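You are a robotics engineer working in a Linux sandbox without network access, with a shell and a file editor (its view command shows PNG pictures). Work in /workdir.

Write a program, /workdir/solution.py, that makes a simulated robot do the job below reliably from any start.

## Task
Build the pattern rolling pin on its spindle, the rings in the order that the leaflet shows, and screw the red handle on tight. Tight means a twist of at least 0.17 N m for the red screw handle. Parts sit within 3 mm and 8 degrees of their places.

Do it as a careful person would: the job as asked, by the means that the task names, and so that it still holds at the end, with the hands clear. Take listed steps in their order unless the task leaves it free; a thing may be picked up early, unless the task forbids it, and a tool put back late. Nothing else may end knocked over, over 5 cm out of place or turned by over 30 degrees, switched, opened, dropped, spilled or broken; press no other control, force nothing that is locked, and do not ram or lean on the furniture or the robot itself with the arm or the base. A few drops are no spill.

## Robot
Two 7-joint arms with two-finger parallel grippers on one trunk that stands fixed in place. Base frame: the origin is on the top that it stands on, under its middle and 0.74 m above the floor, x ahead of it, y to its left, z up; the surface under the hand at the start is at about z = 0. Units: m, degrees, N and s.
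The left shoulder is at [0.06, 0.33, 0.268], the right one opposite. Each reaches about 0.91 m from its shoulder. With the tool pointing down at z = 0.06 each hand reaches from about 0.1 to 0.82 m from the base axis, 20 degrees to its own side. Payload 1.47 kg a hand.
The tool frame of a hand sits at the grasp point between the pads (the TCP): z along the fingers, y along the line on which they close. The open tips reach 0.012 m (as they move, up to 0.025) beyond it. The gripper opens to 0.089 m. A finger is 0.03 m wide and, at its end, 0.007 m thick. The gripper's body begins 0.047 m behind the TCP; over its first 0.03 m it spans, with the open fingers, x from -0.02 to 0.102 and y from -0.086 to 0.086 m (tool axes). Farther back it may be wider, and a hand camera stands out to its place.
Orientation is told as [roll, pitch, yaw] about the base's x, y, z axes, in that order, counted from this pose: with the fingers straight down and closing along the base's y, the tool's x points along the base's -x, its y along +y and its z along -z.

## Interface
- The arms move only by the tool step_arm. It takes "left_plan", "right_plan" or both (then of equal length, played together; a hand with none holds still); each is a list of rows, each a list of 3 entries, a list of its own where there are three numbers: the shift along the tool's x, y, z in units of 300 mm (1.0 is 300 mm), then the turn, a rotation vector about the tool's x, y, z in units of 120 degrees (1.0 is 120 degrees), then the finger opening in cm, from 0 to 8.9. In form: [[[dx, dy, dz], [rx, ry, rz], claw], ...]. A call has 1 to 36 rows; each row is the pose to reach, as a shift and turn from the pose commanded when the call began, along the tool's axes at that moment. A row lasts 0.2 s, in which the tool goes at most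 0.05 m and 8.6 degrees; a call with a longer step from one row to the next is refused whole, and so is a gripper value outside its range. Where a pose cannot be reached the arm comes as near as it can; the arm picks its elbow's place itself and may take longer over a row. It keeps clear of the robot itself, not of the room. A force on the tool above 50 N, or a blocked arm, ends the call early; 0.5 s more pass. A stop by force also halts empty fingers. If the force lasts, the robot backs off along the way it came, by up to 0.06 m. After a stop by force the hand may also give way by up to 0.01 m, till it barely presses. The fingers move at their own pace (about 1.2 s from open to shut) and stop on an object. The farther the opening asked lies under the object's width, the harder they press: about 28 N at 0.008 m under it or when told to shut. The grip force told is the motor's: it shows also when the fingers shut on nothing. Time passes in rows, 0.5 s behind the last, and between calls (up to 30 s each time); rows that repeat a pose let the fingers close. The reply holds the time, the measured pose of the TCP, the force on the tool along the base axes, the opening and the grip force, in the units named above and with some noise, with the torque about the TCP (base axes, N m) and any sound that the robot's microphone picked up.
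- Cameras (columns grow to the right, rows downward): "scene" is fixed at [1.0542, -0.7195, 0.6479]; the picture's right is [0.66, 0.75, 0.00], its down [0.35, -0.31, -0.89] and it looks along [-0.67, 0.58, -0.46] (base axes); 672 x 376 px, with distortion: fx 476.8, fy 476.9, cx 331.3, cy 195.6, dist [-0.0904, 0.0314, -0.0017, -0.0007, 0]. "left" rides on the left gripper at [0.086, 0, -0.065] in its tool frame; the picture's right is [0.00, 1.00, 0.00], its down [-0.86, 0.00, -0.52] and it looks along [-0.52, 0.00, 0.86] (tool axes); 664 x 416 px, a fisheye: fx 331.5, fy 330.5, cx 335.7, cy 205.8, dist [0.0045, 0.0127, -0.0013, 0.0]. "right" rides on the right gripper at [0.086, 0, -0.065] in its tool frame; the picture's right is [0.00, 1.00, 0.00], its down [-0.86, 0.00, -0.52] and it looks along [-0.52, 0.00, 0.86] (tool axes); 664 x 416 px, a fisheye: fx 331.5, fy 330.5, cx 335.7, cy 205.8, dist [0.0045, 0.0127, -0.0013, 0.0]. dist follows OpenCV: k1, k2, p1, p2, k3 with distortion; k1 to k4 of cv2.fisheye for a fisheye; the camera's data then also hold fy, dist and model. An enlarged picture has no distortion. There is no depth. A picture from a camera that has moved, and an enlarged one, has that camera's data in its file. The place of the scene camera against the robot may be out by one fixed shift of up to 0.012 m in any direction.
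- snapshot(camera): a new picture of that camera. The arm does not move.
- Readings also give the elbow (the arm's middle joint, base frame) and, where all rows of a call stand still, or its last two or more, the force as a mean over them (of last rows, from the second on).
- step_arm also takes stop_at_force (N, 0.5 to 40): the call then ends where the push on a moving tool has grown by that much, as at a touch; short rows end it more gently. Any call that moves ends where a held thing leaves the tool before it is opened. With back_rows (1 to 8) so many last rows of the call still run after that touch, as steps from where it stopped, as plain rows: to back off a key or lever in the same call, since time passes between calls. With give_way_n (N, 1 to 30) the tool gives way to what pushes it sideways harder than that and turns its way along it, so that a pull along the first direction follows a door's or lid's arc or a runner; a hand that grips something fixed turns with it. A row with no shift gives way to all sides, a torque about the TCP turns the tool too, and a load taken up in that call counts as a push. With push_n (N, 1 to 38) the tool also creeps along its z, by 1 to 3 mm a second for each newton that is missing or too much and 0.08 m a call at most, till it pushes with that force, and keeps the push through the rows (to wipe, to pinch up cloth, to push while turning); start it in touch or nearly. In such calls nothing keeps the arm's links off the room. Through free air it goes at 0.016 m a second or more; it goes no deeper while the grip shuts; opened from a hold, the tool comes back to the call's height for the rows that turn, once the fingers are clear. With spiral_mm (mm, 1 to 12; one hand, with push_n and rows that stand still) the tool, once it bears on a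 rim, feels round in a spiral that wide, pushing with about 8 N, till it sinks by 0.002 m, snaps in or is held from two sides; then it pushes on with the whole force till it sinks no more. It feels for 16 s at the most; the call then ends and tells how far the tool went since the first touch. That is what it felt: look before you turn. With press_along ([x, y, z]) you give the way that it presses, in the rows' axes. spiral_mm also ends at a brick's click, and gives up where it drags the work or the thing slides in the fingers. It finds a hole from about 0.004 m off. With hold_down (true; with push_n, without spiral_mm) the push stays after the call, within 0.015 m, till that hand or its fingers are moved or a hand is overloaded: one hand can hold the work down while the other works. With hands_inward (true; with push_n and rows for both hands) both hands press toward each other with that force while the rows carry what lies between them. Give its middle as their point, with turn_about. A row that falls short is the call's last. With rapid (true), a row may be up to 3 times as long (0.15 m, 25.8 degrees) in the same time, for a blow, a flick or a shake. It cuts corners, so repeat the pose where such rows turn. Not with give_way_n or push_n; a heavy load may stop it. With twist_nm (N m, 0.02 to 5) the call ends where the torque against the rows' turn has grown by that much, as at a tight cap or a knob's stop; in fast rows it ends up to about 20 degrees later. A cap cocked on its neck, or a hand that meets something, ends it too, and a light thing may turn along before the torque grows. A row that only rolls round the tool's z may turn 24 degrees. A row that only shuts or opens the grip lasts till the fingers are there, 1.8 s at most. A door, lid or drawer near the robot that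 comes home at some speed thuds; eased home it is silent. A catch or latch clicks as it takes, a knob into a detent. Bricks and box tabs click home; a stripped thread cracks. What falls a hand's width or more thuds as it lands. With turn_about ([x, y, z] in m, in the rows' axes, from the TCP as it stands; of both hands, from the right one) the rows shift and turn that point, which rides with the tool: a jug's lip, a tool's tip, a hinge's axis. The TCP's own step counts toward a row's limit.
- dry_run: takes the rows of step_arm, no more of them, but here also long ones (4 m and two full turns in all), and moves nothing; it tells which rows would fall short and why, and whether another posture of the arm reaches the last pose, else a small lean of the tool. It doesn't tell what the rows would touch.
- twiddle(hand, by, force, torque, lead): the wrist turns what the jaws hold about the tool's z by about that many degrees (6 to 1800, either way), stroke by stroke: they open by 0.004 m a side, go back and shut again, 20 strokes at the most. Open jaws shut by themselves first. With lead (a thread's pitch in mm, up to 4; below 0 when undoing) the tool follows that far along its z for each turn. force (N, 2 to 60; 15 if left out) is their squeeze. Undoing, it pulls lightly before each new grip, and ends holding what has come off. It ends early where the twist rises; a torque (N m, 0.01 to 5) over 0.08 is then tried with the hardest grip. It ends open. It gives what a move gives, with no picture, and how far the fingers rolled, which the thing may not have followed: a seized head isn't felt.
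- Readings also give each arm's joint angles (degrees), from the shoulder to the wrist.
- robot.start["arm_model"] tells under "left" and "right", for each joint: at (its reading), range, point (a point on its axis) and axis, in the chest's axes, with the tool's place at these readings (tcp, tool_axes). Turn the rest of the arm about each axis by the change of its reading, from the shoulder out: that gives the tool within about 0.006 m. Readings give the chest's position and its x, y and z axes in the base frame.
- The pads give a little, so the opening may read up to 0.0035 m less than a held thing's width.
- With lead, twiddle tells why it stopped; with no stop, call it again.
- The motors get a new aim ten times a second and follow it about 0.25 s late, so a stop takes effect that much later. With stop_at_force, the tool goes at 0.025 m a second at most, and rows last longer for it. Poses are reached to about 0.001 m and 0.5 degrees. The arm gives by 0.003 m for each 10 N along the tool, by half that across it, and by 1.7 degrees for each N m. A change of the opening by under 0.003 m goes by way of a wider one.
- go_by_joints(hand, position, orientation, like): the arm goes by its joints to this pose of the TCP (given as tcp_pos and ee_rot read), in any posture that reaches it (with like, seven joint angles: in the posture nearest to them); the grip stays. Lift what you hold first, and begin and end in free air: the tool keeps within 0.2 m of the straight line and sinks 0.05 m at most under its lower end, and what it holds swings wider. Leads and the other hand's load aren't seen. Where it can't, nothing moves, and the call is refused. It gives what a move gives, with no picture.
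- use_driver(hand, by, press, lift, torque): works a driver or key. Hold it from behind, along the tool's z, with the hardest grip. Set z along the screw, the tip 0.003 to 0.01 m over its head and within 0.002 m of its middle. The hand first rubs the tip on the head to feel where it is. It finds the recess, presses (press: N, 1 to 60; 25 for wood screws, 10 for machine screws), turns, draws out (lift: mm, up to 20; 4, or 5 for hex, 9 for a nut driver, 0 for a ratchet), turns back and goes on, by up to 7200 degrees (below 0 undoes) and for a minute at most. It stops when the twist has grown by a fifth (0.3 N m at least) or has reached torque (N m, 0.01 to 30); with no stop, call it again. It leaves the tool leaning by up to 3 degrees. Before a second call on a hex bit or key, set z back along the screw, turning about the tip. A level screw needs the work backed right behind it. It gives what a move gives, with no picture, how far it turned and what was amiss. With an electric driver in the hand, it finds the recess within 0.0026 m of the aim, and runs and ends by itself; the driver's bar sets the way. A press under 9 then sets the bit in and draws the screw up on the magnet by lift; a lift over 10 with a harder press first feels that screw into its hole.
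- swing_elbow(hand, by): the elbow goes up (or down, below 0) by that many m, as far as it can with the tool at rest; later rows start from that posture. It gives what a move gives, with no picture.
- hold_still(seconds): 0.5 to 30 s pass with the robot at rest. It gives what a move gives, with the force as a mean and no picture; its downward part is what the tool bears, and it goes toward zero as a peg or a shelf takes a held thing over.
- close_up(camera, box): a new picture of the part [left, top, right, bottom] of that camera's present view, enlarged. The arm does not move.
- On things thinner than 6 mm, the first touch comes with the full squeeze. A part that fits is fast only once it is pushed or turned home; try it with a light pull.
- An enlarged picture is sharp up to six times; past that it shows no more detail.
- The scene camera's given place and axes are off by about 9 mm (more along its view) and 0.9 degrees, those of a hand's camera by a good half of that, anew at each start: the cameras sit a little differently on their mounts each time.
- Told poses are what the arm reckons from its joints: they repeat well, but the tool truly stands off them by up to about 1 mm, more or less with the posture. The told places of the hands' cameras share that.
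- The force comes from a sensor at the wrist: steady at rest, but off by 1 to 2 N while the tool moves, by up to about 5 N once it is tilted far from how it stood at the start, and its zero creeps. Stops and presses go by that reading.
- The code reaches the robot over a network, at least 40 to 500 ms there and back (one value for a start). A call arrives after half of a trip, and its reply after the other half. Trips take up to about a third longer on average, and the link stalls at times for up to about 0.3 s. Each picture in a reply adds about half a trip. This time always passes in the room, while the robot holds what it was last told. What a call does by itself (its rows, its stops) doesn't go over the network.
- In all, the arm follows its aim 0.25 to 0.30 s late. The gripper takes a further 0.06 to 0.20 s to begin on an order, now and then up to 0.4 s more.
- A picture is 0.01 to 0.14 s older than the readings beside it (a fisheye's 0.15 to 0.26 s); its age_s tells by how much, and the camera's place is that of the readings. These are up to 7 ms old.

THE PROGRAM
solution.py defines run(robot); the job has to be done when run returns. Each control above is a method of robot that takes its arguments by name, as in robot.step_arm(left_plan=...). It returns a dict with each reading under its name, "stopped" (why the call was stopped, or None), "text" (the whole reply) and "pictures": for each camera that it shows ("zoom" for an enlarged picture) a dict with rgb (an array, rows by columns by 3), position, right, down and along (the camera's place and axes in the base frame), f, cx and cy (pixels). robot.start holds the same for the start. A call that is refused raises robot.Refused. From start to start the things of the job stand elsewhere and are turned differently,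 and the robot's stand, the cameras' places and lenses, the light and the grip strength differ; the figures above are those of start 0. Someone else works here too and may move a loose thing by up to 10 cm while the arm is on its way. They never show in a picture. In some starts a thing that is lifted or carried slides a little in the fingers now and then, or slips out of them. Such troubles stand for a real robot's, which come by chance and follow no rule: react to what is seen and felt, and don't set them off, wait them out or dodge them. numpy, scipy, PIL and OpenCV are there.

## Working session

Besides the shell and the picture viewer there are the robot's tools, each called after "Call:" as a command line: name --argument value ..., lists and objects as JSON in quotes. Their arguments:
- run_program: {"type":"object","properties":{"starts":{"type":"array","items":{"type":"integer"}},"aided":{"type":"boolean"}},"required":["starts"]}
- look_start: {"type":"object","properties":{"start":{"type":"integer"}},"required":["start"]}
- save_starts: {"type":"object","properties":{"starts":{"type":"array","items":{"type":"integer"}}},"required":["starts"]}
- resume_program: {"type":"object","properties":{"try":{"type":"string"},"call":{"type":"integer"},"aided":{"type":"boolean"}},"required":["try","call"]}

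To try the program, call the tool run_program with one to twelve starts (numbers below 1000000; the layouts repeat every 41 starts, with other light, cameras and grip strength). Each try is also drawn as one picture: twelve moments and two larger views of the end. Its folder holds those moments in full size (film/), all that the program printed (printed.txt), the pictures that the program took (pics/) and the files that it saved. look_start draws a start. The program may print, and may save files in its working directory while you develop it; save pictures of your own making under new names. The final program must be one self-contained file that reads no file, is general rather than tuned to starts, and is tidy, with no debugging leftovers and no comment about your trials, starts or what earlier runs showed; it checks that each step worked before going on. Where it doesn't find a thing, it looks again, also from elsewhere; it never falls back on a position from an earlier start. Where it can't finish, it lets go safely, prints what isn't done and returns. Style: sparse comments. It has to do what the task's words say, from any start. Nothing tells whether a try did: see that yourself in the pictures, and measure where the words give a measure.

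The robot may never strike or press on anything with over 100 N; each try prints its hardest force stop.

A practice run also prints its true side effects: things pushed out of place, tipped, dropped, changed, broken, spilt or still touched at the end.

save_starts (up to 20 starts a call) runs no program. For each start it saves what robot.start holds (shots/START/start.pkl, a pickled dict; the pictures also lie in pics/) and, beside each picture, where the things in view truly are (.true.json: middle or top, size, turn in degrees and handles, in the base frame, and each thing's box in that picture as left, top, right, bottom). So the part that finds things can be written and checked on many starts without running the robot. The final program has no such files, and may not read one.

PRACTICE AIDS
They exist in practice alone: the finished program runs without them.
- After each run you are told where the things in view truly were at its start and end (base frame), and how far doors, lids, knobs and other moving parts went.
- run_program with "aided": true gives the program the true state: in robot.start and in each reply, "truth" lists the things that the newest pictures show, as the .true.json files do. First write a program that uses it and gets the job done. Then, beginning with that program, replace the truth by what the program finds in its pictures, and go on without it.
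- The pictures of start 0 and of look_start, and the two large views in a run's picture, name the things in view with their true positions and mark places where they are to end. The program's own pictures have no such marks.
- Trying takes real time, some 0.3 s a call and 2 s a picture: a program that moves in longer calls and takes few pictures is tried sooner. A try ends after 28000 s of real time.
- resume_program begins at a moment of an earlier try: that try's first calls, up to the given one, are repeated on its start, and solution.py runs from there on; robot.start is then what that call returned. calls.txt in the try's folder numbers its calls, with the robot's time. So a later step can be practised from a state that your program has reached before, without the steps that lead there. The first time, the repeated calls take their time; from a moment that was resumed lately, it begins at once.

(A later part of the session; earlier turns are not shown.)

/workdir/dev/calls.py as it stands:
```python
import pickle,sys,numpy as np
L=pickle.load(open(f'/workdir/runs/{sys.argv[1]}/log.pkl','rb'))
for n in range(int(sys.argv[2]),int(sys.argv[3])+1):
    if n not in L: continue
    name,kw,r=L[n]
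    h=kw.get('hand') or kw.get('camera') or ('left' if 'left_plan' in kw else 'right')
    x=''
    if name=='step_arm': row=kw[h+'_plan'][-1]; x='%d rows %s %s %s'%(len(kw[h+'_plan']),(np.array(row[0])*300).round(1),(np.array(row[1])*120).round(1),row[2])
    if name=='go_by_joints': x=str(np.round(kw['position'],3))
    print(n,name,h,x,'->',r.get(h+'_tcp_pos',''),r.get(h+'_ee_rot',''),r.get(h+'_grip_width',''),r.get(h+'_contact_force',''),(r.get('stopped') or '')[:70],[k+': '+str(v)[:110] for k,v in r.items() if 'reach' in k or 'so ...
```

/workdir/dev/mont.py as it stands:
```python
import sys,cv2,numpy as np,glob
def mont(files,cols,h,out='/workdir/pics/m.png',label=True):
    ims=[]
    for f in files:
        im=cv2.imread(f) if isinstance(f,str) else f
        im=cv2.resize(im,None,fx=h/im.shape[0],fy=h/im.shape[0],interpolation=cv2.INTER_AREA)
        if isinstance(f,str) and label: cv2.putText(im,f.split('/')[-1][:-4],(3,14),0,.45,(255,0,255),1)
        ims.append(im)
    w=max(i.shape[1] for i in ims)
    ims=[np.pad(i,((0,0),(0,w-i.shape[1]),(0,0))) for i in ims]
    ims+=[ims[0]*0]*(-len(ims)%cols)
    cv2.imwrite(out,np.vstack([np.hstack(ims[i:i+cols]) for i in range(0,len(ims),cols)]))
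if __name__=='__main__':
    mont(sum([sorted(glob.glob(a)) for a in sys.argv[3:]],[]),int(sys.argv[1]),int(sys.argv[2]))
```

```bash
cd /workdir && cat src/g_parts.py src/e_view.py
```

```text
# ---------------------------------------------------------------- finding the parts

RIMS = {"green": (-0.35, -0.78, -0.22), "yellow": (0.28, -1.3, 0.04), "red": (1.08, -0.25, -0.9), "blue": (-0.42, 0.4, -0.45),
        "brown": (0.48, -0.42, -0.75)}
BARE = [(-0.26, -0.07, -0.25), (-0.26, -0.07, -0.8), (0.2, -0.33, -0.03)]  # table, shaded table, wood


def redness(colours):
    r, g, b = np.moveaxis(colours, -1, 0)
    return np.clip(((r - np.maximum(g, b) - np.abs(g - b)) / (r + 25) - 0.15) / 0.15, 0, 1)


def greyness(colours):
    return np.clip((0.22 - norm(shade(colours, 1)[..., :2] - [0.07, -0.06])) / 0.1, 0, 1).astype(np.float32)


def likeness(kind, colours):
    """How much colours look like the side of a part of that kind."""
    if kind == "handle":
        return redness(colours)
    if kind == "spacer":
        return greyness(colours) * np.clip((colours[..., 0] - 100) / 30, 0, 1)
    hue = np.array(RIMS.get(kind, (0.24, -0.4))[:2])
    return np.clip((0.12 + 0.25 * norm(hue) - norm(shade(colours, 1)[..., :2] - hue)) / 0.1 + 0.5, 0, 1).astype(np.float32)


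def peaks(score, floor, apart):
    """Rows and columns of the highest cells in their neighbourhoods, the best first."""
    cells, kept = np.argwhere((score > floor) & (score >= cv2.dilate(score, disc(apart)))), np.zeros((0, 2), int)
    for cell in cells[np.argsort(-score[tuple(cells.T)])]:
        if (norm(kept - cell) > apart).all():
            kept = np.r_[kept, [cell]]
    return tuple(kept.T)


def spot_parts(view, room, solid=None):
    """Places that may hold a part: a dark hole in a bright face, or else a solid patch with the colour of that kind."""
    step, reach = 0.0015, 0.1 + view.eye[2]
    P = grid(view.eye[0] + spread(reach, step), view.eye[1] + spread(reach, step), [0.014])[:, :, 0]
    colours = blur(view.sample(P), 1.2)
    table, red = is_table(colours), colours[..., 0]
    near = (norm(P[..., :2] - view.eye[:2]) < reach) & (cv2.blur(table.astype(np.float32), (71, 71)) > 0.2)
    if solid:
        alike = near & (likeness(solid, colours) > 0.5)
        if solid != "handle":
            alike[alike] = ~room.hides(view.eye, view.onto(P[alike], 0), 0)
        depth = blur(cv2.distanceTransform(alike.astype(np.uint8), cv2.DIST_L2, 3) * step, 3)
        found = peaks(depth, 0.22 * min(SIZES[solid][1], 0.023), 25)
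        return P[found][depth[found] < 0.028]
    around = np.min([np.roll(red * ~table, np.round(heading(a)[:2] * 0.013 / step).astype(int), (0, 1)) for a in steps(0, 330, 30)], axis=0)
    return P[peaks(blur((around - red) / (around + 20), 1) * (around > 70) * (red > 5) * near, 0.08, 12)]


def kind_by_colour(view, top, radii=(0.0229, 0.0255)):
    """Which holed part has its top there, by the colours beside its hole; None if they suit none."""
    away = circle(1)[1]
    away = away[away @ unit((top - view.eye) * [1, 1, 0]) > -0.2]
    face, core, *rims = (np.median(view.sample(top + r * away), 0) for r in (0.0135, 0.0198, *radii))
    if shade(face, 1)[0] < -0.1 or face.min() < 20:
        return None
    if face[2] > 0.72 * face[0] and norm(np.log((core + 1) / face)) > 0.3:
        return "spacer"
    for rim in rims:
        misfit = norm((shade(rim, face[1]) - np.array([*RIMS.values(), *BARE])) * [1, 1, 0.7])
        if misfit.min() > 0.65 or face[2] > 0.9 * face[0]:
            return None
        if misfit.argmin() < len(RIMS):
            return list(RIMS)[misfit.argmin()]
    return "disc"


def measure_holed(view, seen, room, kind=None):
    """The ring, spacer or disc whose hole is seen about that point, or None."""
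    rough, fine = Edges(view, seen, 0.0012), Edges(view, seen, 0.0004)
    floor, fits = room.floor(view.onto(seen, PLATE[2] + 0.014)), []
    for shape in [kind] if kind else [RINGS[0], "spacer", "disc"]:
        z, top = floor + SIZES[shape][1] / 2, floor + SIZES[shape][1]
        pose, score = best_pose(lambda poses: rough.part(shape, *upright(poses, z)), view.onto(seen, top) * [1, 1, 0],
                                (0.006, 0.006, 0.7), (0.0012, 0.0012, 0.175), 2)
        found = kind or kind_by_colour(view, at(pose, top))
        if found and SIZES[found] == SIZES[shape]:
            fits.append((score, found, pose, z))
    if not fits:
        return None
    _, kind, pose, z = max(fits, key=first)
    pose = best_pose(lambda poses: fine.part(kind, *upright(poses, z)), pose, (0.0008, 0.0008, 0.12), (0.0004, 0.0004, 0.03), 3)[0]
    sure = rough.hole(kind, *upright(pose, z)) > 0.5 and rough.rim(kind, *upright(pose, z)) > 0.25
    return Part(kind, pose, pose[2], floor=floor) if sure else None


def measure_solid(view, seen, room, kind):
    """The handle, or another part on its edge, whose silhouette covers the coloured patch about that point; or None."""
    step, sight, distance = 0.0008, unit(seen - view.eye), norm(seen - view.eye)
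    across = unit(np.cross(view.axes[:, 1], sight))
    frame = np.array([np.cross(sight, across), across])
    P = seen + step * (grid(np.arange(160), np.arange(160)) - 80) @ frame
    rgb = view.sample(P, blur(view.rgb, max(0.4 * step * view.picture["f"] / distance, 0.8)))
    (radius, height), handle = SIZES[kind], kind == "handle"
    alike = np.maximum(likeness(kind, rgb), likeness("disc", rgb) * (kind in RINGS))
    fixture = np.kron(room.hides(view.eye, view.onto(P[2::4, 2::4], 0), -0.003), np.ones((4, 4))) > 0
    own = alike * (handle | ~fixture)
    outline = handle_outline(circle(1, 16)[1] @ turn("z", 0.2)) if handle else circle(radius - 0.001, 20)[0]
    body = np.r_[outline + height / 2 * UP, outline - height / 2 * UP]

    def mask(points):
        rays = points - view.eye
        pixels = (rays @ frame[::-1].T) * (distance / step / (rays @ sight))[:, None] + 80
        return cv2.fillConvexPoly(np.zeros((160, 160), np.uint8), cv2.convexHull(np.round(16 * pixels).astype(np.int32)), 1, shift=4)

    def cover(poses):
        return np.array([cv2.mean(worth, m)[0] * cv2.countNonZero(m) for m in map(mask, placed(points, poses))])

    fits, worth = [], 0.8 * own + 1.2 * alike - 1
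    for pitch, turns in ((np.pi / 2, 1.5), (0.0, 0.6))[:1 + handle]:
        part = Part(kind, seen, pitch=pitch, floor=room.floor(seen))
        points = body @ turn("y", pitch).T + part.middle[2] * UP
        pose, score = best_pose(cover, view.onto(seen, part.middle[2]) * [1, 1, 0], (0.02, 0.02, turns), (0.004, 0.004, 0.3))
        part.xy, part.yaw, points = pose[:2], pose[2], placed(points, pose)
        whole, top = mask(points), mask(points[points[:, 2] > points[:, 2].max() - 0.002])
        lit = (cv2.mean(rgb, top)[0] + 1) / (cv2.mean(rgb, whole)[0] + 1)
        fits.append((score * np.clip(lit, 1, 1.6) ** 0.35, part, whole, points))
    _, part, whole, points = max(fits, key=first)
    around, whole = cv2.dilate(whole, disc(6)) > cv2.dilate(whole, disc(2)), whole > 0
    clear = view.shows(points, 2).all() and ((rgb.max(-1) < 50) & ~fixture)[around].mean() < 0.12
    on_table = handle or (is_table(rgb) | fixture)[around].mean() > 0.35
    stands_out = alike[whole].mean() > 0.7 and own[whole].mean() > 0.3 and (own + alike)[around].mean() < 0.56
    if not part.lying and distance < 0.25 and end_is_holed(view, part, 1):
        part.pitch = np.pi
    return part if clear and on_table and stands_out else None


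def end_is_holed(view, part, side):
    """Whether the end of the handle on that side of its axis shows a hole."""
    middle = part.middle + side * part.height / 2 * part.axes[:, 2]
    centres = middle + grid(spread(0.003, 0.001), spread(0.003, 0.001), [0]).reshape(-1, 1, 3) @ part.axes.T
    inner, outer = (np.median(view.sample(centres + circle(r, 12)[0] @ part.axes.T), 1) for r in (0.002, 0.007))
    return norm(np.log((inner + 10) / (outer + 10))).max() > 0.45


def measure_held(view, kind, middle, axes, across):
    """The pose of a part that may have slid between the pads, or turned about the line across them; None if unseen."""
    ahead = unit(np.cross(across, axes[:, 2]))

    def poses(changes):
        spun = Rotation.from_rotvec(changes[:, 3:4] * across) * Rotation.from_rotvec(changes[:, 4:5] * axes[:, 2])
        return middle + changes[:, :3] @ np.array([ahead, across, axes[:, 2]]), spun.as_matrix() @ axes

    def scorer(edges):
        return lambda changes: edges.part(kind, *poses(changes)) - np.abs(changes) @ [5, 0, 5, 0.3, 0]

    def fit(freedom):
        near = np.array([0.001, 0.001, 0.001, 0.04, 0.04]) * (np.array(freedom) > 0)
        change = best_pose(scorer(rough), np.zeros(5), freedom, (0.0015, 0.0015, 0.0015, 0.1, 0.1), 3)[0]
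        for _ in range(3):
            change, score = best_pose(scorer(fine), change, near / 2, np.maximum(near, 1e-9) / 2, 2)
        return score - 0.015 * np.count_nonzero(freedom), change

    spin, own = (0, 0.5 + 0.5 * redness(blur(view.rgb, 1.5))) if kind == "handle" else (0.2, 1.0)
    rough, fine = Edges(view, middle, 0.001, own), Edges(view, middle, 0.0003, own)
    score, change = max((fit((0.009, 0.0015, slide, tip, spin)) for slide, tip in ((0, 0), (0.015, 0), (0.015, 0.5))), key=first)
    return tuple(v[0] for v in poses(change[None])) if score > 0.2 * np.min(own) else None


def measure_on_spindle(view, kind, spindle, low, high):
    """The part of that kind whose lower face is on the spindle between two heights, or None."""
    radius, height = SIZES[kind]
    middle, spin = at(spindle.xy, (low + high + height) / 2), kind == "handle"
    grey = greyness(blur(view.rgb, 1.5))

    def scorer(gap):
        def score(poses):
            pose = poses[:, :3], turn("z", poses[:, 3])
            if kind != "spacer":
                return edges.rim(kind, *pose)
            face = view.sample(pose[0][:, None] + height / 2 * UP + circle(radius - 0.0015)[0], grey).mean(-1)
            return face * (edges.rim(kind, *pose) + edges.prism(circle(radius), height, *pose)) / 1.5

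        edges = Edges(view, middle, gap)
        return score

    pose = best_pose(scorer(0.001), [*middle, spindle.yaw], (0.001, 0.001, (high - low) / 2, 0.8 * spin), (0.001, 0.001, 0.0015, 0.1), 2)[0]
    pose, fit = best_pose(scorer(0.0004), pose, (0.001, 0.001, 0.002, 0.04 * spin), (0.00025, 0.00025, 0.0005, 0.02), 2)
    top = pose[:3] + height / 2 * UP
    if kind == "handle":
        suits = redness(np.median(view.sample(top + circle(0.008)[0]), 0)) > 0.5
    else:
        is_grey = np.median(view.sample(top + circle(0.0135)[0], grey)) > 0.5
        suits = is_grey if kind == "spacer" else not is_grey and kind_by_colour(view, top, [0.0229]) == kind
    return Part(kind, pose, pose[3], floor=pose[2] - height / 2) if fit > 0.42 and suits else None


class Survey:
    """Sightings of still things from many poses tell both where they are and how the hand cameras sit."""

    def __init__(self):
        self.fixes = np.zeros((2, 6))
        self.things, self.sightings = [], []

    def settled(self, camera):
        return len({tuple(s[2]) for s in self.sightings if s[0] == camera}) >= 3

    def add(self, camera, view, thing, point, doubt=1.0):
        if thing not in self.things:
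            self.things.append(thing)
        told, ray = View(view.picture), point - view.eye
        doubt *= 0.0002 + 0.0025 * (ray @ ray) / abs(ray[2])
        self.sightings.append((camera, self.things.index(thing), told.eye, told.axes, ray @ view.axes, point[2], doubt))

    def adjust(self):
        if not self.sightings:
            return
        camera, thing, eyes, axes, rays, heights, doubts = map(np.array, zip(*self.sightings))
        shares = (thing == np.arange(len(self.things))[:, None]) / doubts ** 2
        shares /= shares.sum(1, keepdims=True)

        def places(fixes):
            fix = fixes.reshape(2, 6)[camera]
            eye = eyes + np.einsum("nij,nj->ni", axes, fix[:, :3])
            ray = np.einsum("nij,nj->ni", axes, Rotation.from_rotvec(fix[:, 3:]).apply(rays))
            return (eye + ray * ((heights - eye[:, 2]) / ray[:, 2])[:, None])[:, :2]

        def misfits(fixes):
            xy = places(fixes)
            return np.r_[((xy - (shares @ xy)[thing]) / doubts[:, None]).ravel(), fixes / usual]

        usual = np.tile(np.repeat([0.005, 0.008], 3), 2)
        fixes = optimize.least_squares(misfits, self.fixes.ravel(), x_scale=usual, loss="soft_l1", f_scale=1.5).x
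        self.fixes = fixes.reshape(2, 6)
        for item, xy in zip(self.things, shares @ places(fixes)):
            item.xy = xy


# ---------------------------------------------------------------- pictures

def blur(image, sigma):
    return cv2.GaussianBlur(image.astype(np.float32), (0, 0), sigma)


def disc(radius):
    return cv2.getStructuringElement(cv2.MORPH_ELLIPSE, (2 * radius + 1,) * 2)


def is_table(colours):
    r, g, b = np.moveaxis(colours, -1, 0)
    return (g - r > 0.11 * g + 2) & (b > r) & (b < 1.25 * g) & (g > 35)


class View:
    """A picture with its camera; the fix is the camera's shift and turn on its mount, in its own axes."""

    def __init__(self, picture, fix=np.zeros(6)):
        self.picture = picture
        axes = np.array([picture["right"], picture["down"], picture["along"]], float).T
        self.eye = np.array(picture["position"]) + axes @ fix[:3]
        self.axes = axes @ Rotation.from_rotvec(fix[3:]).as_matrix()
        self.size = np.array(picture["rgb"].shape[1::-1])

    @cached_property
    def rgb(self):
        """The picture with its colours scaled so that the table looks as usual."""
        rgb = self.picture["rgb"].astype(np.float32)
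        table = rgb[::3, ::3][is_table(blur(rgb, 1.5)[::3, ::3])]
        return rgb * (TABLE_COLOUR / np.median(table, 0)) if len(table) > 1000 else rgb

    def project(self, P):
        """Pixels of points; far outside of the picture for those behind the camera or beyond its lens."""
        lens = self.picture
        x, y, z = np.moveaxis((P - self.eye) @ self.axes, -1, 0)
        r = np.hypot(x, y) + 1e-12
        angle = np.arctan2(r, z)
        if lens.get("model") == "fisheye":
            scale = angle * np.polyval([*lens["dist"][::-1], 1], angle ** 2) / r
            x, y, limit = x * scale, y * scale, 1.05
        else:
            x, y, limit = x / np.maximum(z, 1e-6), y / np.maximum(z, 1e-6), 1.35
            if "dist" in lens:
                k1, k2, p1, p2, k3 = lens["dist"]
                r2, limit = x * x + y * y, 0.9
                gain = np.polyval([k3, k2, k1, 1], r2)
                x, y = x * gain + 2 * p1 * x * y + p2 * (r2 + 2 * x * x), y * gain + 2 * p2 * x * y + p1 * (r2 + 2 * y * y)
        pixels = np.stack([lens["f"] * x + lens["cx"], lens.get("fy", lens["f"]) * y + lens["cy"]], -1)
        return np.where((angle < limit)[..., None], pixels, -1e4)

    def shows(self, P, border=0):
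        pixels = self.project(P)
        return ((pixels >= border) & (pixels <= self.size - 1 - border)).all(-1)

    def sample(self, P, image=None):
        """The image's values at points in the room; zero where the picture does not show them."""
        image = self.rgb if image is None else image
        pixels = self.project(P).astype(np.float32).reshape(-1, 2)
        rows = np.pad(pixels, ((0, -len(pixels) % 1024), (0, 0))).reshape(-1, 1024, 2)
        values = cv2.remap(image, rows, None, cv2.INTER_LINEAR).reshape(-1, *image.shape[2:])
        return values[:len(pixels)].reshape(P.shape[:-1] + image.shape[2:])

    def onto(self, P, z):
        """Where the lines of sight through P meet the height z."""
        return self.eye + (P - self.eye) * ((z - self.eye[2]) / (P[..., 2] - self.eye[2]))[..., None]


def best_pose(score, middle, reach, step, rounds=4):
    """The pose that scores best: a search on a grid, then on ever finer ones."""
    middle, reach, step = (np.array(v, float) for v in (middle, reach, step))
    for _ in range(rounds):
        poses = middle + grid(*map(spread, reach, step)).reshape(-1, len(middle))
        scores = np.concatenate([score(poses[i:i + 2000]) for i in range(0, len(poses), 2000)])
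        middle, reach, step = poses[scores.argmax()], np.where(reach > 0, step, 0), step / 3
    return middle, scores.max()


def placed(points, poses):
    """Points of a thing in the room, for each of its poses (x, y, yaw)."""
    poses = np.asarray(poses)
    return points @ np.swapaxes(turn("z", poses[..., 2]), -1, -2) + (poses * [1, 1, 0])[..., None, :]


def circle(radius, count=32):
    """Points of an outline and their outward directions."""
    normals = heading(np.arange(count) * 2 * np.pi / count)
    return np.array([radius * normals, normals])


def oblong(half_x, half_y, share=0.75, count=8):
    normals = np.repeat(heading(steps(0, 270, 90)), count, 0)
    along = np.tile(np.linspace(-share, share, count), 4)[:, None] * np.cross(UP, normals)
    return np.array([(normals + along) * [half_x, half_y, 0], normals])


def handle_outline(normals):
    """The points of the handle's rounded square that face in the given directions."""
    return (SIZES["handle"][0] - 0.005) * np.sign(normals) + 0.005 * normals


class Edges:
    """Tells how well the outlines of things fall on a picture's edges, as probed across a gap; own marks their colour."""

    def __init__(self, view, about, gap, own=1.0):
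        pixel = norm(about - view.eye) / view.picture["f"]
        self.view, self.gap = view, max(gap, pixel)
        self.image = blur(np.dstack([np.log(view.rgb + 25), np.broadcast_to(own, view.rgb.shape[:2])]), 0.7 * self.gap / pixel)

    def contrast(self, points, normals):
        inner, outer = (self.view.sample(points + s * self.gap * normals, self.image) for s in (-1, 1))
        return (np.tanh(norm((inner - outer)[..., :3]) / 0.6) * inner[..., 3] * (outer[..., 0] > 3)).mean(-1)

    def prism(self, outline, height, middles, axes, silhouette=False):
        """The contrast along an outline on top of a prism, or along its foot where a side faces the camera."""
        points, normals = (v @ np.swapaxes(axes, -1, -2) for v in outline)
        points = points + middles[..., None, :]
        facing = silhouette & (((self.view.eye - points) * normals).sum(-1) > 0)
        return self.contrast(points + axes[..., None, :, 2] * height * (0.5 - facing[..., None]), normals)

    def flanks(self, middles, axes):
        """The contrast along the two long sides of the handle's silhouette."""
        radius, height = SIZES["handle"]
        sight = ((self.view.eye - middles)[..., None, :] @ axes) * [1, 1, 0]
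        normals = unit(radius * unit(sight) + np.repeat([[1], [-1]], 9, 0) * np.cross(UP, sight))
        points = handle_outline(normals) + np.tile(np.linspace(-0.45, 0.45, 9), 2)[:, None] * height * UP
        return self.contrast(points @ np.swapaxes(axes, -1, -2) + middles[..., None, :], normals @ np.swapaxes(axes, -1, -2))

    def hole(self, kind, *pose):
        return self.prism(oblong(HOLE / 2, HOLE / 2), SIZES[kind][1], *pose)

    def rim(self, kind, *pose):
        radius, height = SIZES[kind]
        if kind == "handle":
            ends = (self.prism(oblong(radius, radius, 0.55), height, *pose, silhouette) for silhouette in (False, True))
            return (sum(ends) + self.flanks(*pose)) / 3
        return self.prism(circle(CORE_RADIUS if kind in RINGS else radius), height, *pose, kind not in RINGS)

    def part(self, kind, *pose):
        return self.rim(kind, *pose) if kind == "handle" else (self.hole(kind, *pose) + self.rim(kind, *pose)) / 2


def upright(poses, z):
    """Middles and axes for poses (x, y, yaw) at a height."""
    return poses * [1, 1, 0] + z * UP, turn("z", poses[..., 2])


def shade(colour, light):
    """Two figures for the hue and one for the brightness against a light patch nearby."""
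    r, g, b = np.moveaxis(np.log(colour + 1), -1, 0)
    return np.stack([r - g, b - g, g - np.log(light + 1)], -1)


def enlarge(robot, camera, view, points):
    """An enlarged picture of the part of a camera's view that holds the points."""
    pixels = np.clip(view.project(points), 0, view.size)
    half = np.maximum(np.ptp(pixels, axis=0) / 2, 30)
    middle = np.clip((pixels.min(0) + pixels.max(0)) / 2, half, view.size - half)
    return robot.close_up(camera=camera, box=np.r_[middle - half, middle + half].tolist())["pictures"]["zoom"]
```

```bash
cd /workdir && head -40 runs/033_start4546/dev.txt; cat runs/033_start4546/printed.txt | head; ls runs/033_start4546/pics | head -60; cat dev/wrap.py dev/lib.py /tmp/v.py
```

```text
#0 0s bearings [ 0.5507  0.2151 -0.1167] (array([0.0032, 1.    , 0.    ]), np.float64(0.476314430539532)) right [ 0.3932 -0.0642]
#4 7s park left [ -54.  -23.   41.  100.   -1.  120. -145.]
#15 12s observe right [ 0.42 -0.1   0.46] seen 8 known 8 worst 0.0  fix [0. 0. 0. 0. 0. 0.]
#21 23s observe right [ 0.35 -0.06  0.31] seen 9 known 11 worst 0.0  fix [ 3.3  1.1  3.3 -5.6 -1.2 -1.5]
#26 35s observe right [ 0.43 -0.11  0.31] seen 9 known 11 worst 0.0  fix [ 4.4  0.8  3.4 -6.5 -3.1  0. ]
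#30 41s observe right [ 0.43 -0.03  0.31] seen 9 known 11 worst 0.0  fix [ 5.   0.3  4.1 -7.5 -4.9  2.3]
#31 41s spindle [ 0.4001 -0.0711] -0.1 right (array([0.0032, 1.    , 0.    ]), np.float64(0.49357710607544153))
#35 49s order ['green', 'spacer', 'yellow', 'spacer', 'red', 'spacer', 'blue', 'spacer', 'brown', 'disc', 'handle']
#35 49s GRASP right green [0.3397 0.1497] cost 0.9 [150.   0.] 0.0 [ 59.  26.   1. 107.  -1.  47.  90.]
#40 57s observe right [0.34 0.15 0.08] seen 2 known 11 worst 0.0  fix [ 4.  -0.4  5.8 -8.2 -2.  -1.5]
#48 72s hold green moved [ 2.2  0.2 -4.8] [-0.  -0.   1.3] 
#50 80s lowered to 0.1712 level 0.0765 [ 0.4001 -0.071 ]
#51 81s    step_arm {'heard': 'thud'}
#53 83s stack green ('0.0810', '')
#55 85s stack green ('0.0805', '')
#57 87s stack green ('0.0812', '')
#59 89s stack green ('0.0805', '')
#61 90s stack green ('0.0805', '')
#63 92s stack green ('0.0805', '')
#65 94s stack green ('0.0805', '')
#67 96s stack green ('0.0805', '')
#69 97s stack green ('0.0805', '')
#71 99s stack green ('0.0805', '')
#73 101s stack green ('0.0805', '')
#75 102s stack green ('0.0805', '')
#77 104s stack green ('0.0805', '')
#81 112s park right [ -0. -25.   0.  70.  -0.  90.  37.]
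#81 112s cpu 12
The leaflet's order: green, spacer, yellow, spacer, red, spacer, blue, spacer, brown, disc, handle
The green part: it is caught on the spindle, out of the fingers' reach.
The green part: it is caught on the spindle, out of the fingers' reach.
The green part: it is caught on the spindle, out of the fingers' reach.
The green part: it is caught on the spindle, out of the fingers' reach.
The green part: it is caught on the spindle, out of the fingers' reach.
The green part: it is caught on the spindle, out of the fingers' reach.
The green part: it is caught on the spindle, out of the fingers' reach.
The green part: it is caught on the spindle, out of the fingers' reach.
The green part: it is caught on the spindle, out of the fingers' reach.
000_left.json
000_left.png
000_right.json
000_right.png
000_scene.json
000_scene.png
009_right.json
009_right.png
010_zoom.json
010_zoom.png
011_zoom.json
011_zoom.png
012_zoom.json
012_zoom.png
013_zoom.json
013_zoom.png
014_zoom.json
014_zoom.png
015_zoom.json
015_zoom.png
016_zoom.json
016_zoom.png
018_zoom.json
018_zoom.png
022_right.json
022_right.png
023_zoom.json
023_zoom.png
024_zoom.json
024_zoom.png
025_zoom.json
025_zoom.png
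026_zoom.json
026_zoom.png
031_right.json
031_right.png
032_zoom.json
032_zoom.png
036_right.json
036_right.png
038_zoom.json
038_zoom.png
043_zoom.json
043_zoom.png
049_right.json
049_right.png
060_zoom.json
060_zoom.png
066_zoom.json
066_zoom.png
069_zoom.json
069_zoom.png
071_zoom.json
071_zoom.png
073_zoom.json
073_zoom.png
076_zoom.json
076_zoom.png
078_zoom.json
078_zoom.png


# ================= DEV =================
import pickle,time,traceback,sys
np.set_printoptions(precision=4,suppress=True,linewidth=200)
def kind_of(n):
    for k in ('spacer','disc','handle')+RINGS:
        if k in n: return k
class Log:
    def __init__(s,robot): s.r=robot;s.start=robot.start;s.Refused=robot.Refused;s.n=0;s.log={};s.truth=robot.start.get('truth');s.t=0;s.f=open('dev.txt','w')
    def say(s,*a): print('#%d %.0fs'%(s.n,s.t),*a,file=s.f,flush=True)
    def __getattr__(s,name):
        def f(**kw):
            try: r=getattr(s.r,name)(**kw)
            except s.Refused as e:
                s.say('REFUSED',name,e,np.round(kw.get('like',0)));raise
            s.n+=1;s.t=r.get('clock',s.t)
            if r.get('pictures'): s.truth=r.get('truth')
            s.log[s.n]=(name,kw,{k:({c:{a:b for a,b in p.items() if a!='rgb'} for c,p in v.items()} if k=='pictures' else v) for k,v in r.items() if k!='text'})
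            ex={k:v for k,v in r.items() if not k.startswith(('left_','right_','chest','text','clock','truth','pictures','left joints','right joints','stopped in','taken','stops so','head pan')) and v is not None}
            if ex and name not in('close_up','snapshot'): s.say('  ',name,str(ex)[:170])
            if name=='go_by_joints':
                d=np.array(r[kw['hand']+'_joint angles'])-kw['like']
                if abs(d).max()>20: s.say('   like off',d.round())
            return r
        return f
LOG=None
def nearest_true(kind,P):
    c=[t for t in (LOG.truth or []) if kind_of(t['name'])==kind]
    return min(c,key=lambda t:norm(np.array(t['centre'])-P),default=None)
def err(kind,middle,axes):
    t=nearest_true(kind,middle)
    if not t: return ''
    return 'err %s yaw %.1f truetilt %s'%(((middle-t['centre'])*1000).round(1),np.degrees(wrap(np.arctan2(axes[1,0],axes[0,0])-np.radians(t['yaw']),np.pi/2)),t['tilt'])
def hook(cls,name,after=None,before=None):
    old=getattr(cls,name)
    def new(self,*a,**k):
        b=before(self,*a) if before else None
        try: r=old(self,*a,**k)
        except Trouble as e:
            LOG.say(name,'TROUBLE',e);raise
        if after: after(self,r,b,*a)
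        return r
    setattr(cls,name,new)
def _obs(self,r,b,hand):
    worst=max([(norm(np.array(nearest_true(p.kind,p.middle)['centre'])-p.middle),p.kind) for p in r[1] if nearest_true(p.kind,p.middle)],default=(0,''))
    LOG.say('observe',hand.name,hand.p.round(2),'seen',len(r[1]),'known',len(self.room.parts),'worst %.1f %s'%(worst[0]*1000,worst[1]),'fix',(self.survey.fixes[hand.camera]*1000).round(1))
hook(Job,'observe',_obs)
hook(Job,'get_bearings',lambda s,r,b:LOG.say('bearings',s.room.leaflet,s.room.wall,s.builder.name,s.focus))
hook(Job,'survey_spindle',lambda s,r,b:LOG.say('spindle',s.room.spindle.xy,np.degrees(s.room.spindle.yaw).round(1),s.builder.name,s.room.wall))
hook(Job,'read_order',lambda s,r,b:LOG.say('order',r))
hook(Job,'grasp',None,lambda s,h,p,plan:LOG.say('GRASP',h.name,p.kind,p.xy,'cost %.1f'%plan[0],np.degrees(plan[2][0][:2]).round(),plan[2][0][2],np.degrees(plan[1]).round()))
hook(Job,'set_down',lambda s,r,b,h:LOG.say('set down',s.focus))
def _ch(s,r,b):
    h=s.builder;H=h.hold
    LOG.say('hold',H.kind,'moved',((H.middle-b.middle)*1000).round(1),np.degrees(Rotation.from_matrix(H.axes@b.axes.T).as_rotvec()).round(1),err(H.kind,*H.part_pose(h.p,h.R)))
hook(Job,'check_hold',_ch,lambda s:s.builder.hold)
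hook(Job,'lower_on_tip',lambda s,r,b,*a:LOG.say('lowered to %.4f'%s.bottom(),'level %.4f'%s.room.spindle.level,s.room.spindle.xy))
hook(Job,'look_at_stack',lambda s,r,b,k,seat:LOG.say('stack',k,r[0] and ('%.4f'%r[0].floor,err(k,r[0].middle,r[0].axes))))
hook(Job,'test_twist',lambda s,r,b:LOG.say('twist',r,s.builder.p))
hook(Hand,'park',lambda s,r,b,*a:norm(b-s.q)>.05 and LOG.say('park',s.name,np.degrees(s.q).round()),lambda s,*a:s.q);hook(Job,'find_hole',lambda s,r,b,p:LOG.say('hole',r.xy,np.degrees(r.yaw).round(),nearest_true('handle',r.middle)));hook(Job,'offer');hook(Job,'thread');hook(Job,'screw')
_b=Job.build
def _build(s):
    try: _b(s)
    except (Stuck,Trouble): raise
    except Exception: traceback.print_exc(file=sys.stdout); raise
Job.build=_build
_run=run
def run(robot):
    global LOG
    LOG=Log(robot);t=time.process_time()
    try: _run(LOG)
    except Exception: traceback.print_exc(file=sys.stdout)
    finally:
        pickle.dump(LOG.log,open('log.pkl','wb'));LOG.say('cpu %.0f'%(time.process_time()-t))
import glob
exec(''.join(open(f).read() for f in sorted(glob.glob('/workdir/src/[a-z]_*.py')))); exec(open('/workdir/dev/mock.py').read())
exec(open('dev/lib.py').read())
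out=[]
for a in sys.argv[1:]:
    run,n=a.split(':');n=int(n)
    v=View(pic(run,n),fix_at(run,n)); out.append(cv2.resize(bgr(v.picture['rgb']),(664,416)))
while len(out)%2: out.append(out[0]*0)
cv2.imwrite('pics/m.png',np.vstack([np.hstack(out[i:i+2]) for i in range(0,len(out),2)]))
```

```bash
cd /workdir && cat dev/mock.py | head -60; python3 /tmp/v.py 033_start4546:53 033_start4546:55 033_start4546:57 033_start4546:59; python3 dev/calls.py 033_start4546 48 60; ls runs/033_start4546; for f in runs/03[0-3]*/dev.txt; do grep -h "stack green" $f | head -1; done | awk '{print $5}' | tr -d "(',"| sort | tr '\n' ' '
```

```text
import pickle,sys,time,json
sys.path.insert(0,'/workdir')
from lay2 import things
def kind_of(n):
    for k in ('spacer','disc','handle')+RINGS:
        if k in n: return k
class Mock:
    class Refused(Exception): pass
    def __init__(s,n): s.start=pickle.load(open(f'/workdir/shots/{n}/start.pkl','rb'))
def true_room(th,room=None):
    room=room or Room()
    for t in th:
        if 'spindle' in t['name']:
            room.spindle=Spindle(t['centre'],np.radians(t['yaw']))
            n=heading(room.spindle.yaw+np.pi/2);room.wall=(n,n[:2]@room.spindle.xy+0.55)
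        elif 'leaflet' in t['name']:
            y=np.radians(t['yaw']);room.leaflet=np.r_[np.array(t['centre'][:2])-0.0965*heading(y+np.pi/2)[:2],y]
        else: room.parts.append(Part(kind_of(t['name']),t['centre'],np.radians(t['yaw'])))
    return room

sys.path.insert(0,'/workdir/dev')
from mont import mont
def load(f):
    j=json.load(open(f[:-4]+'.json')); j['rgb']=cv2.imread(f)[...,::-1].copy(); return j
def bgr(a): return np.ascontiguousarray(np.clip(a,0,255).astype(np.uint8)[...,::-1])
np.set_printoptions(precision=4,suppress=True,linewidth=200)
_LOGS={}
def runlog(run):
    if run not in _LOGS: _LOGS[run]=pickle.load(open(f'/workdir/runs/{run}/log.pkl','rb'))
    return _LOGS[run]
_IDX={}
def pic(run,n):
    want=list(runlog(run)[n][2]['pictures'].values())[0]
    if run not in _IDX: _IDX[run]=[(f,json.load(open(f))) for f in sorted(glob.glob(f'/workdir/runs/{run}/pics/*.json')) if not f.endswith('true.json')]
    c=[(abs(int(f.split('/')[-1].split('_')[0])-n),f) for f,j in _IDX[run] if np.allclose(j['position'],want['position'],atol=1e-4) and abs(j['f']-want['f'])<.05 and abs(j['cx']-want['cx'])<.05]
    return load(min(c)[1][:-5]+'.png')
def fix_at(run,n,hand='right'):
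    import re
    fix=np.zeros(6)
    for l in open(f'/workdir/runs/{run}/dev.txt'):
        m=re.match(r'#(\d+) \S+ observe '+hand+r'.* fix \[(.*)\]',l)
        if m and int(m[1])<=n: fix=np.array(m[2].split(),float)/1000
    return fix
48 close_up right  ->      
49 step_arm right 1 rows [-2.2 -0.1 15.8] [ 0.   0.  -1.3] 4.3 -> [0.3984, -0.0691, 0.2704] [0.1, 0.2, 146.0] 0.054 [-0.3, -0.2, -0.3]  
50 step_arm right 10 rows [-0.1 -0.1 79.5] [0. 0. 0.] 4.3 -> [0.3983, -0.0694, 0.1897] [0.1, 0.2, 146.0] 0.054 [-0.1, 0.0, -0.3]  
51 step_arm right 2 rows [0. 0. 0.] [0. 0. 0.] 7.2 -> [0.3982, -0.0694, 0.1899] [0.1, 0.2, 145.9] 0.072 [0.0, 0.1, 0.0]  ['heard: thud']
52 step_arm right 4 rows [  0.2   0.2 -93. ] [0. 0. 0.] 7.2 -> [0.3982, -0.0694, 0.2835] [0.0, 0.2, 145.9] 0.072 [-0.1, -0.1, -0.3]  
53 close_up right  ->      
54 step_arm right 5 rows [2.8 0.7 0. ] [  0.1  -0.1 -33.8] 7.3 -> [0.4005, -0.0719, 0.283] [0.2, 0.1, 180.0] 0.072 [0.0, 0.0, -0.2]  
55 close_up right  ->      
56 step_arm right 1 rows [ 0.2 -0.8  0. ] [ 0.  0. -0.] 7.3 -> [0.4004, -0.0705, 0.283] [0.2, 0.1, 179.9] 0.072 [-0.1, 0.0, -0.1]  
57 close_up right  ->      
58 step_arm right 1 rows [ 0.3 -0.2  0. ] [0. 0. 0.] 7.3 -> [0.4004, -0.0706, 0.2831] [0.2, 0.1, 179.9] 0.072 [-0.2, 0.0, -0.2]  
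59 close_up right  ->      
60 step_arm right 1 rows [-0.3  0.1  0. ] [0. 0. 0.] 7.3 -> [0.4004, -0.0706, 0.2831] [0.2, 0.1, 179.9] 0.072 [-0.2, -0.1, -0.1]  
calls.txt
dev.txt
film
film.png
log.pkl
pics
printed.txt
solution.py
0.0720 0.0740 0.0748 0.0750 0.0752 0.0752 0.0755 0.0758 0.0758 0.0758 0.0758 0.0760 0.0760 0.0760 0.0760 0.0762 0.0762 0.0763 0.0763 0.0763 0.0765 0.0765 0.0765 0.0765 0.0765 0.0767 0.0767 0.0767 0.0768 0.0770 0.0772 0.0775 0.0775 0.0778 0.0778 0.0780 0.0780 0.0780 0.0780 0.0783 0.0787 0.0810 
```

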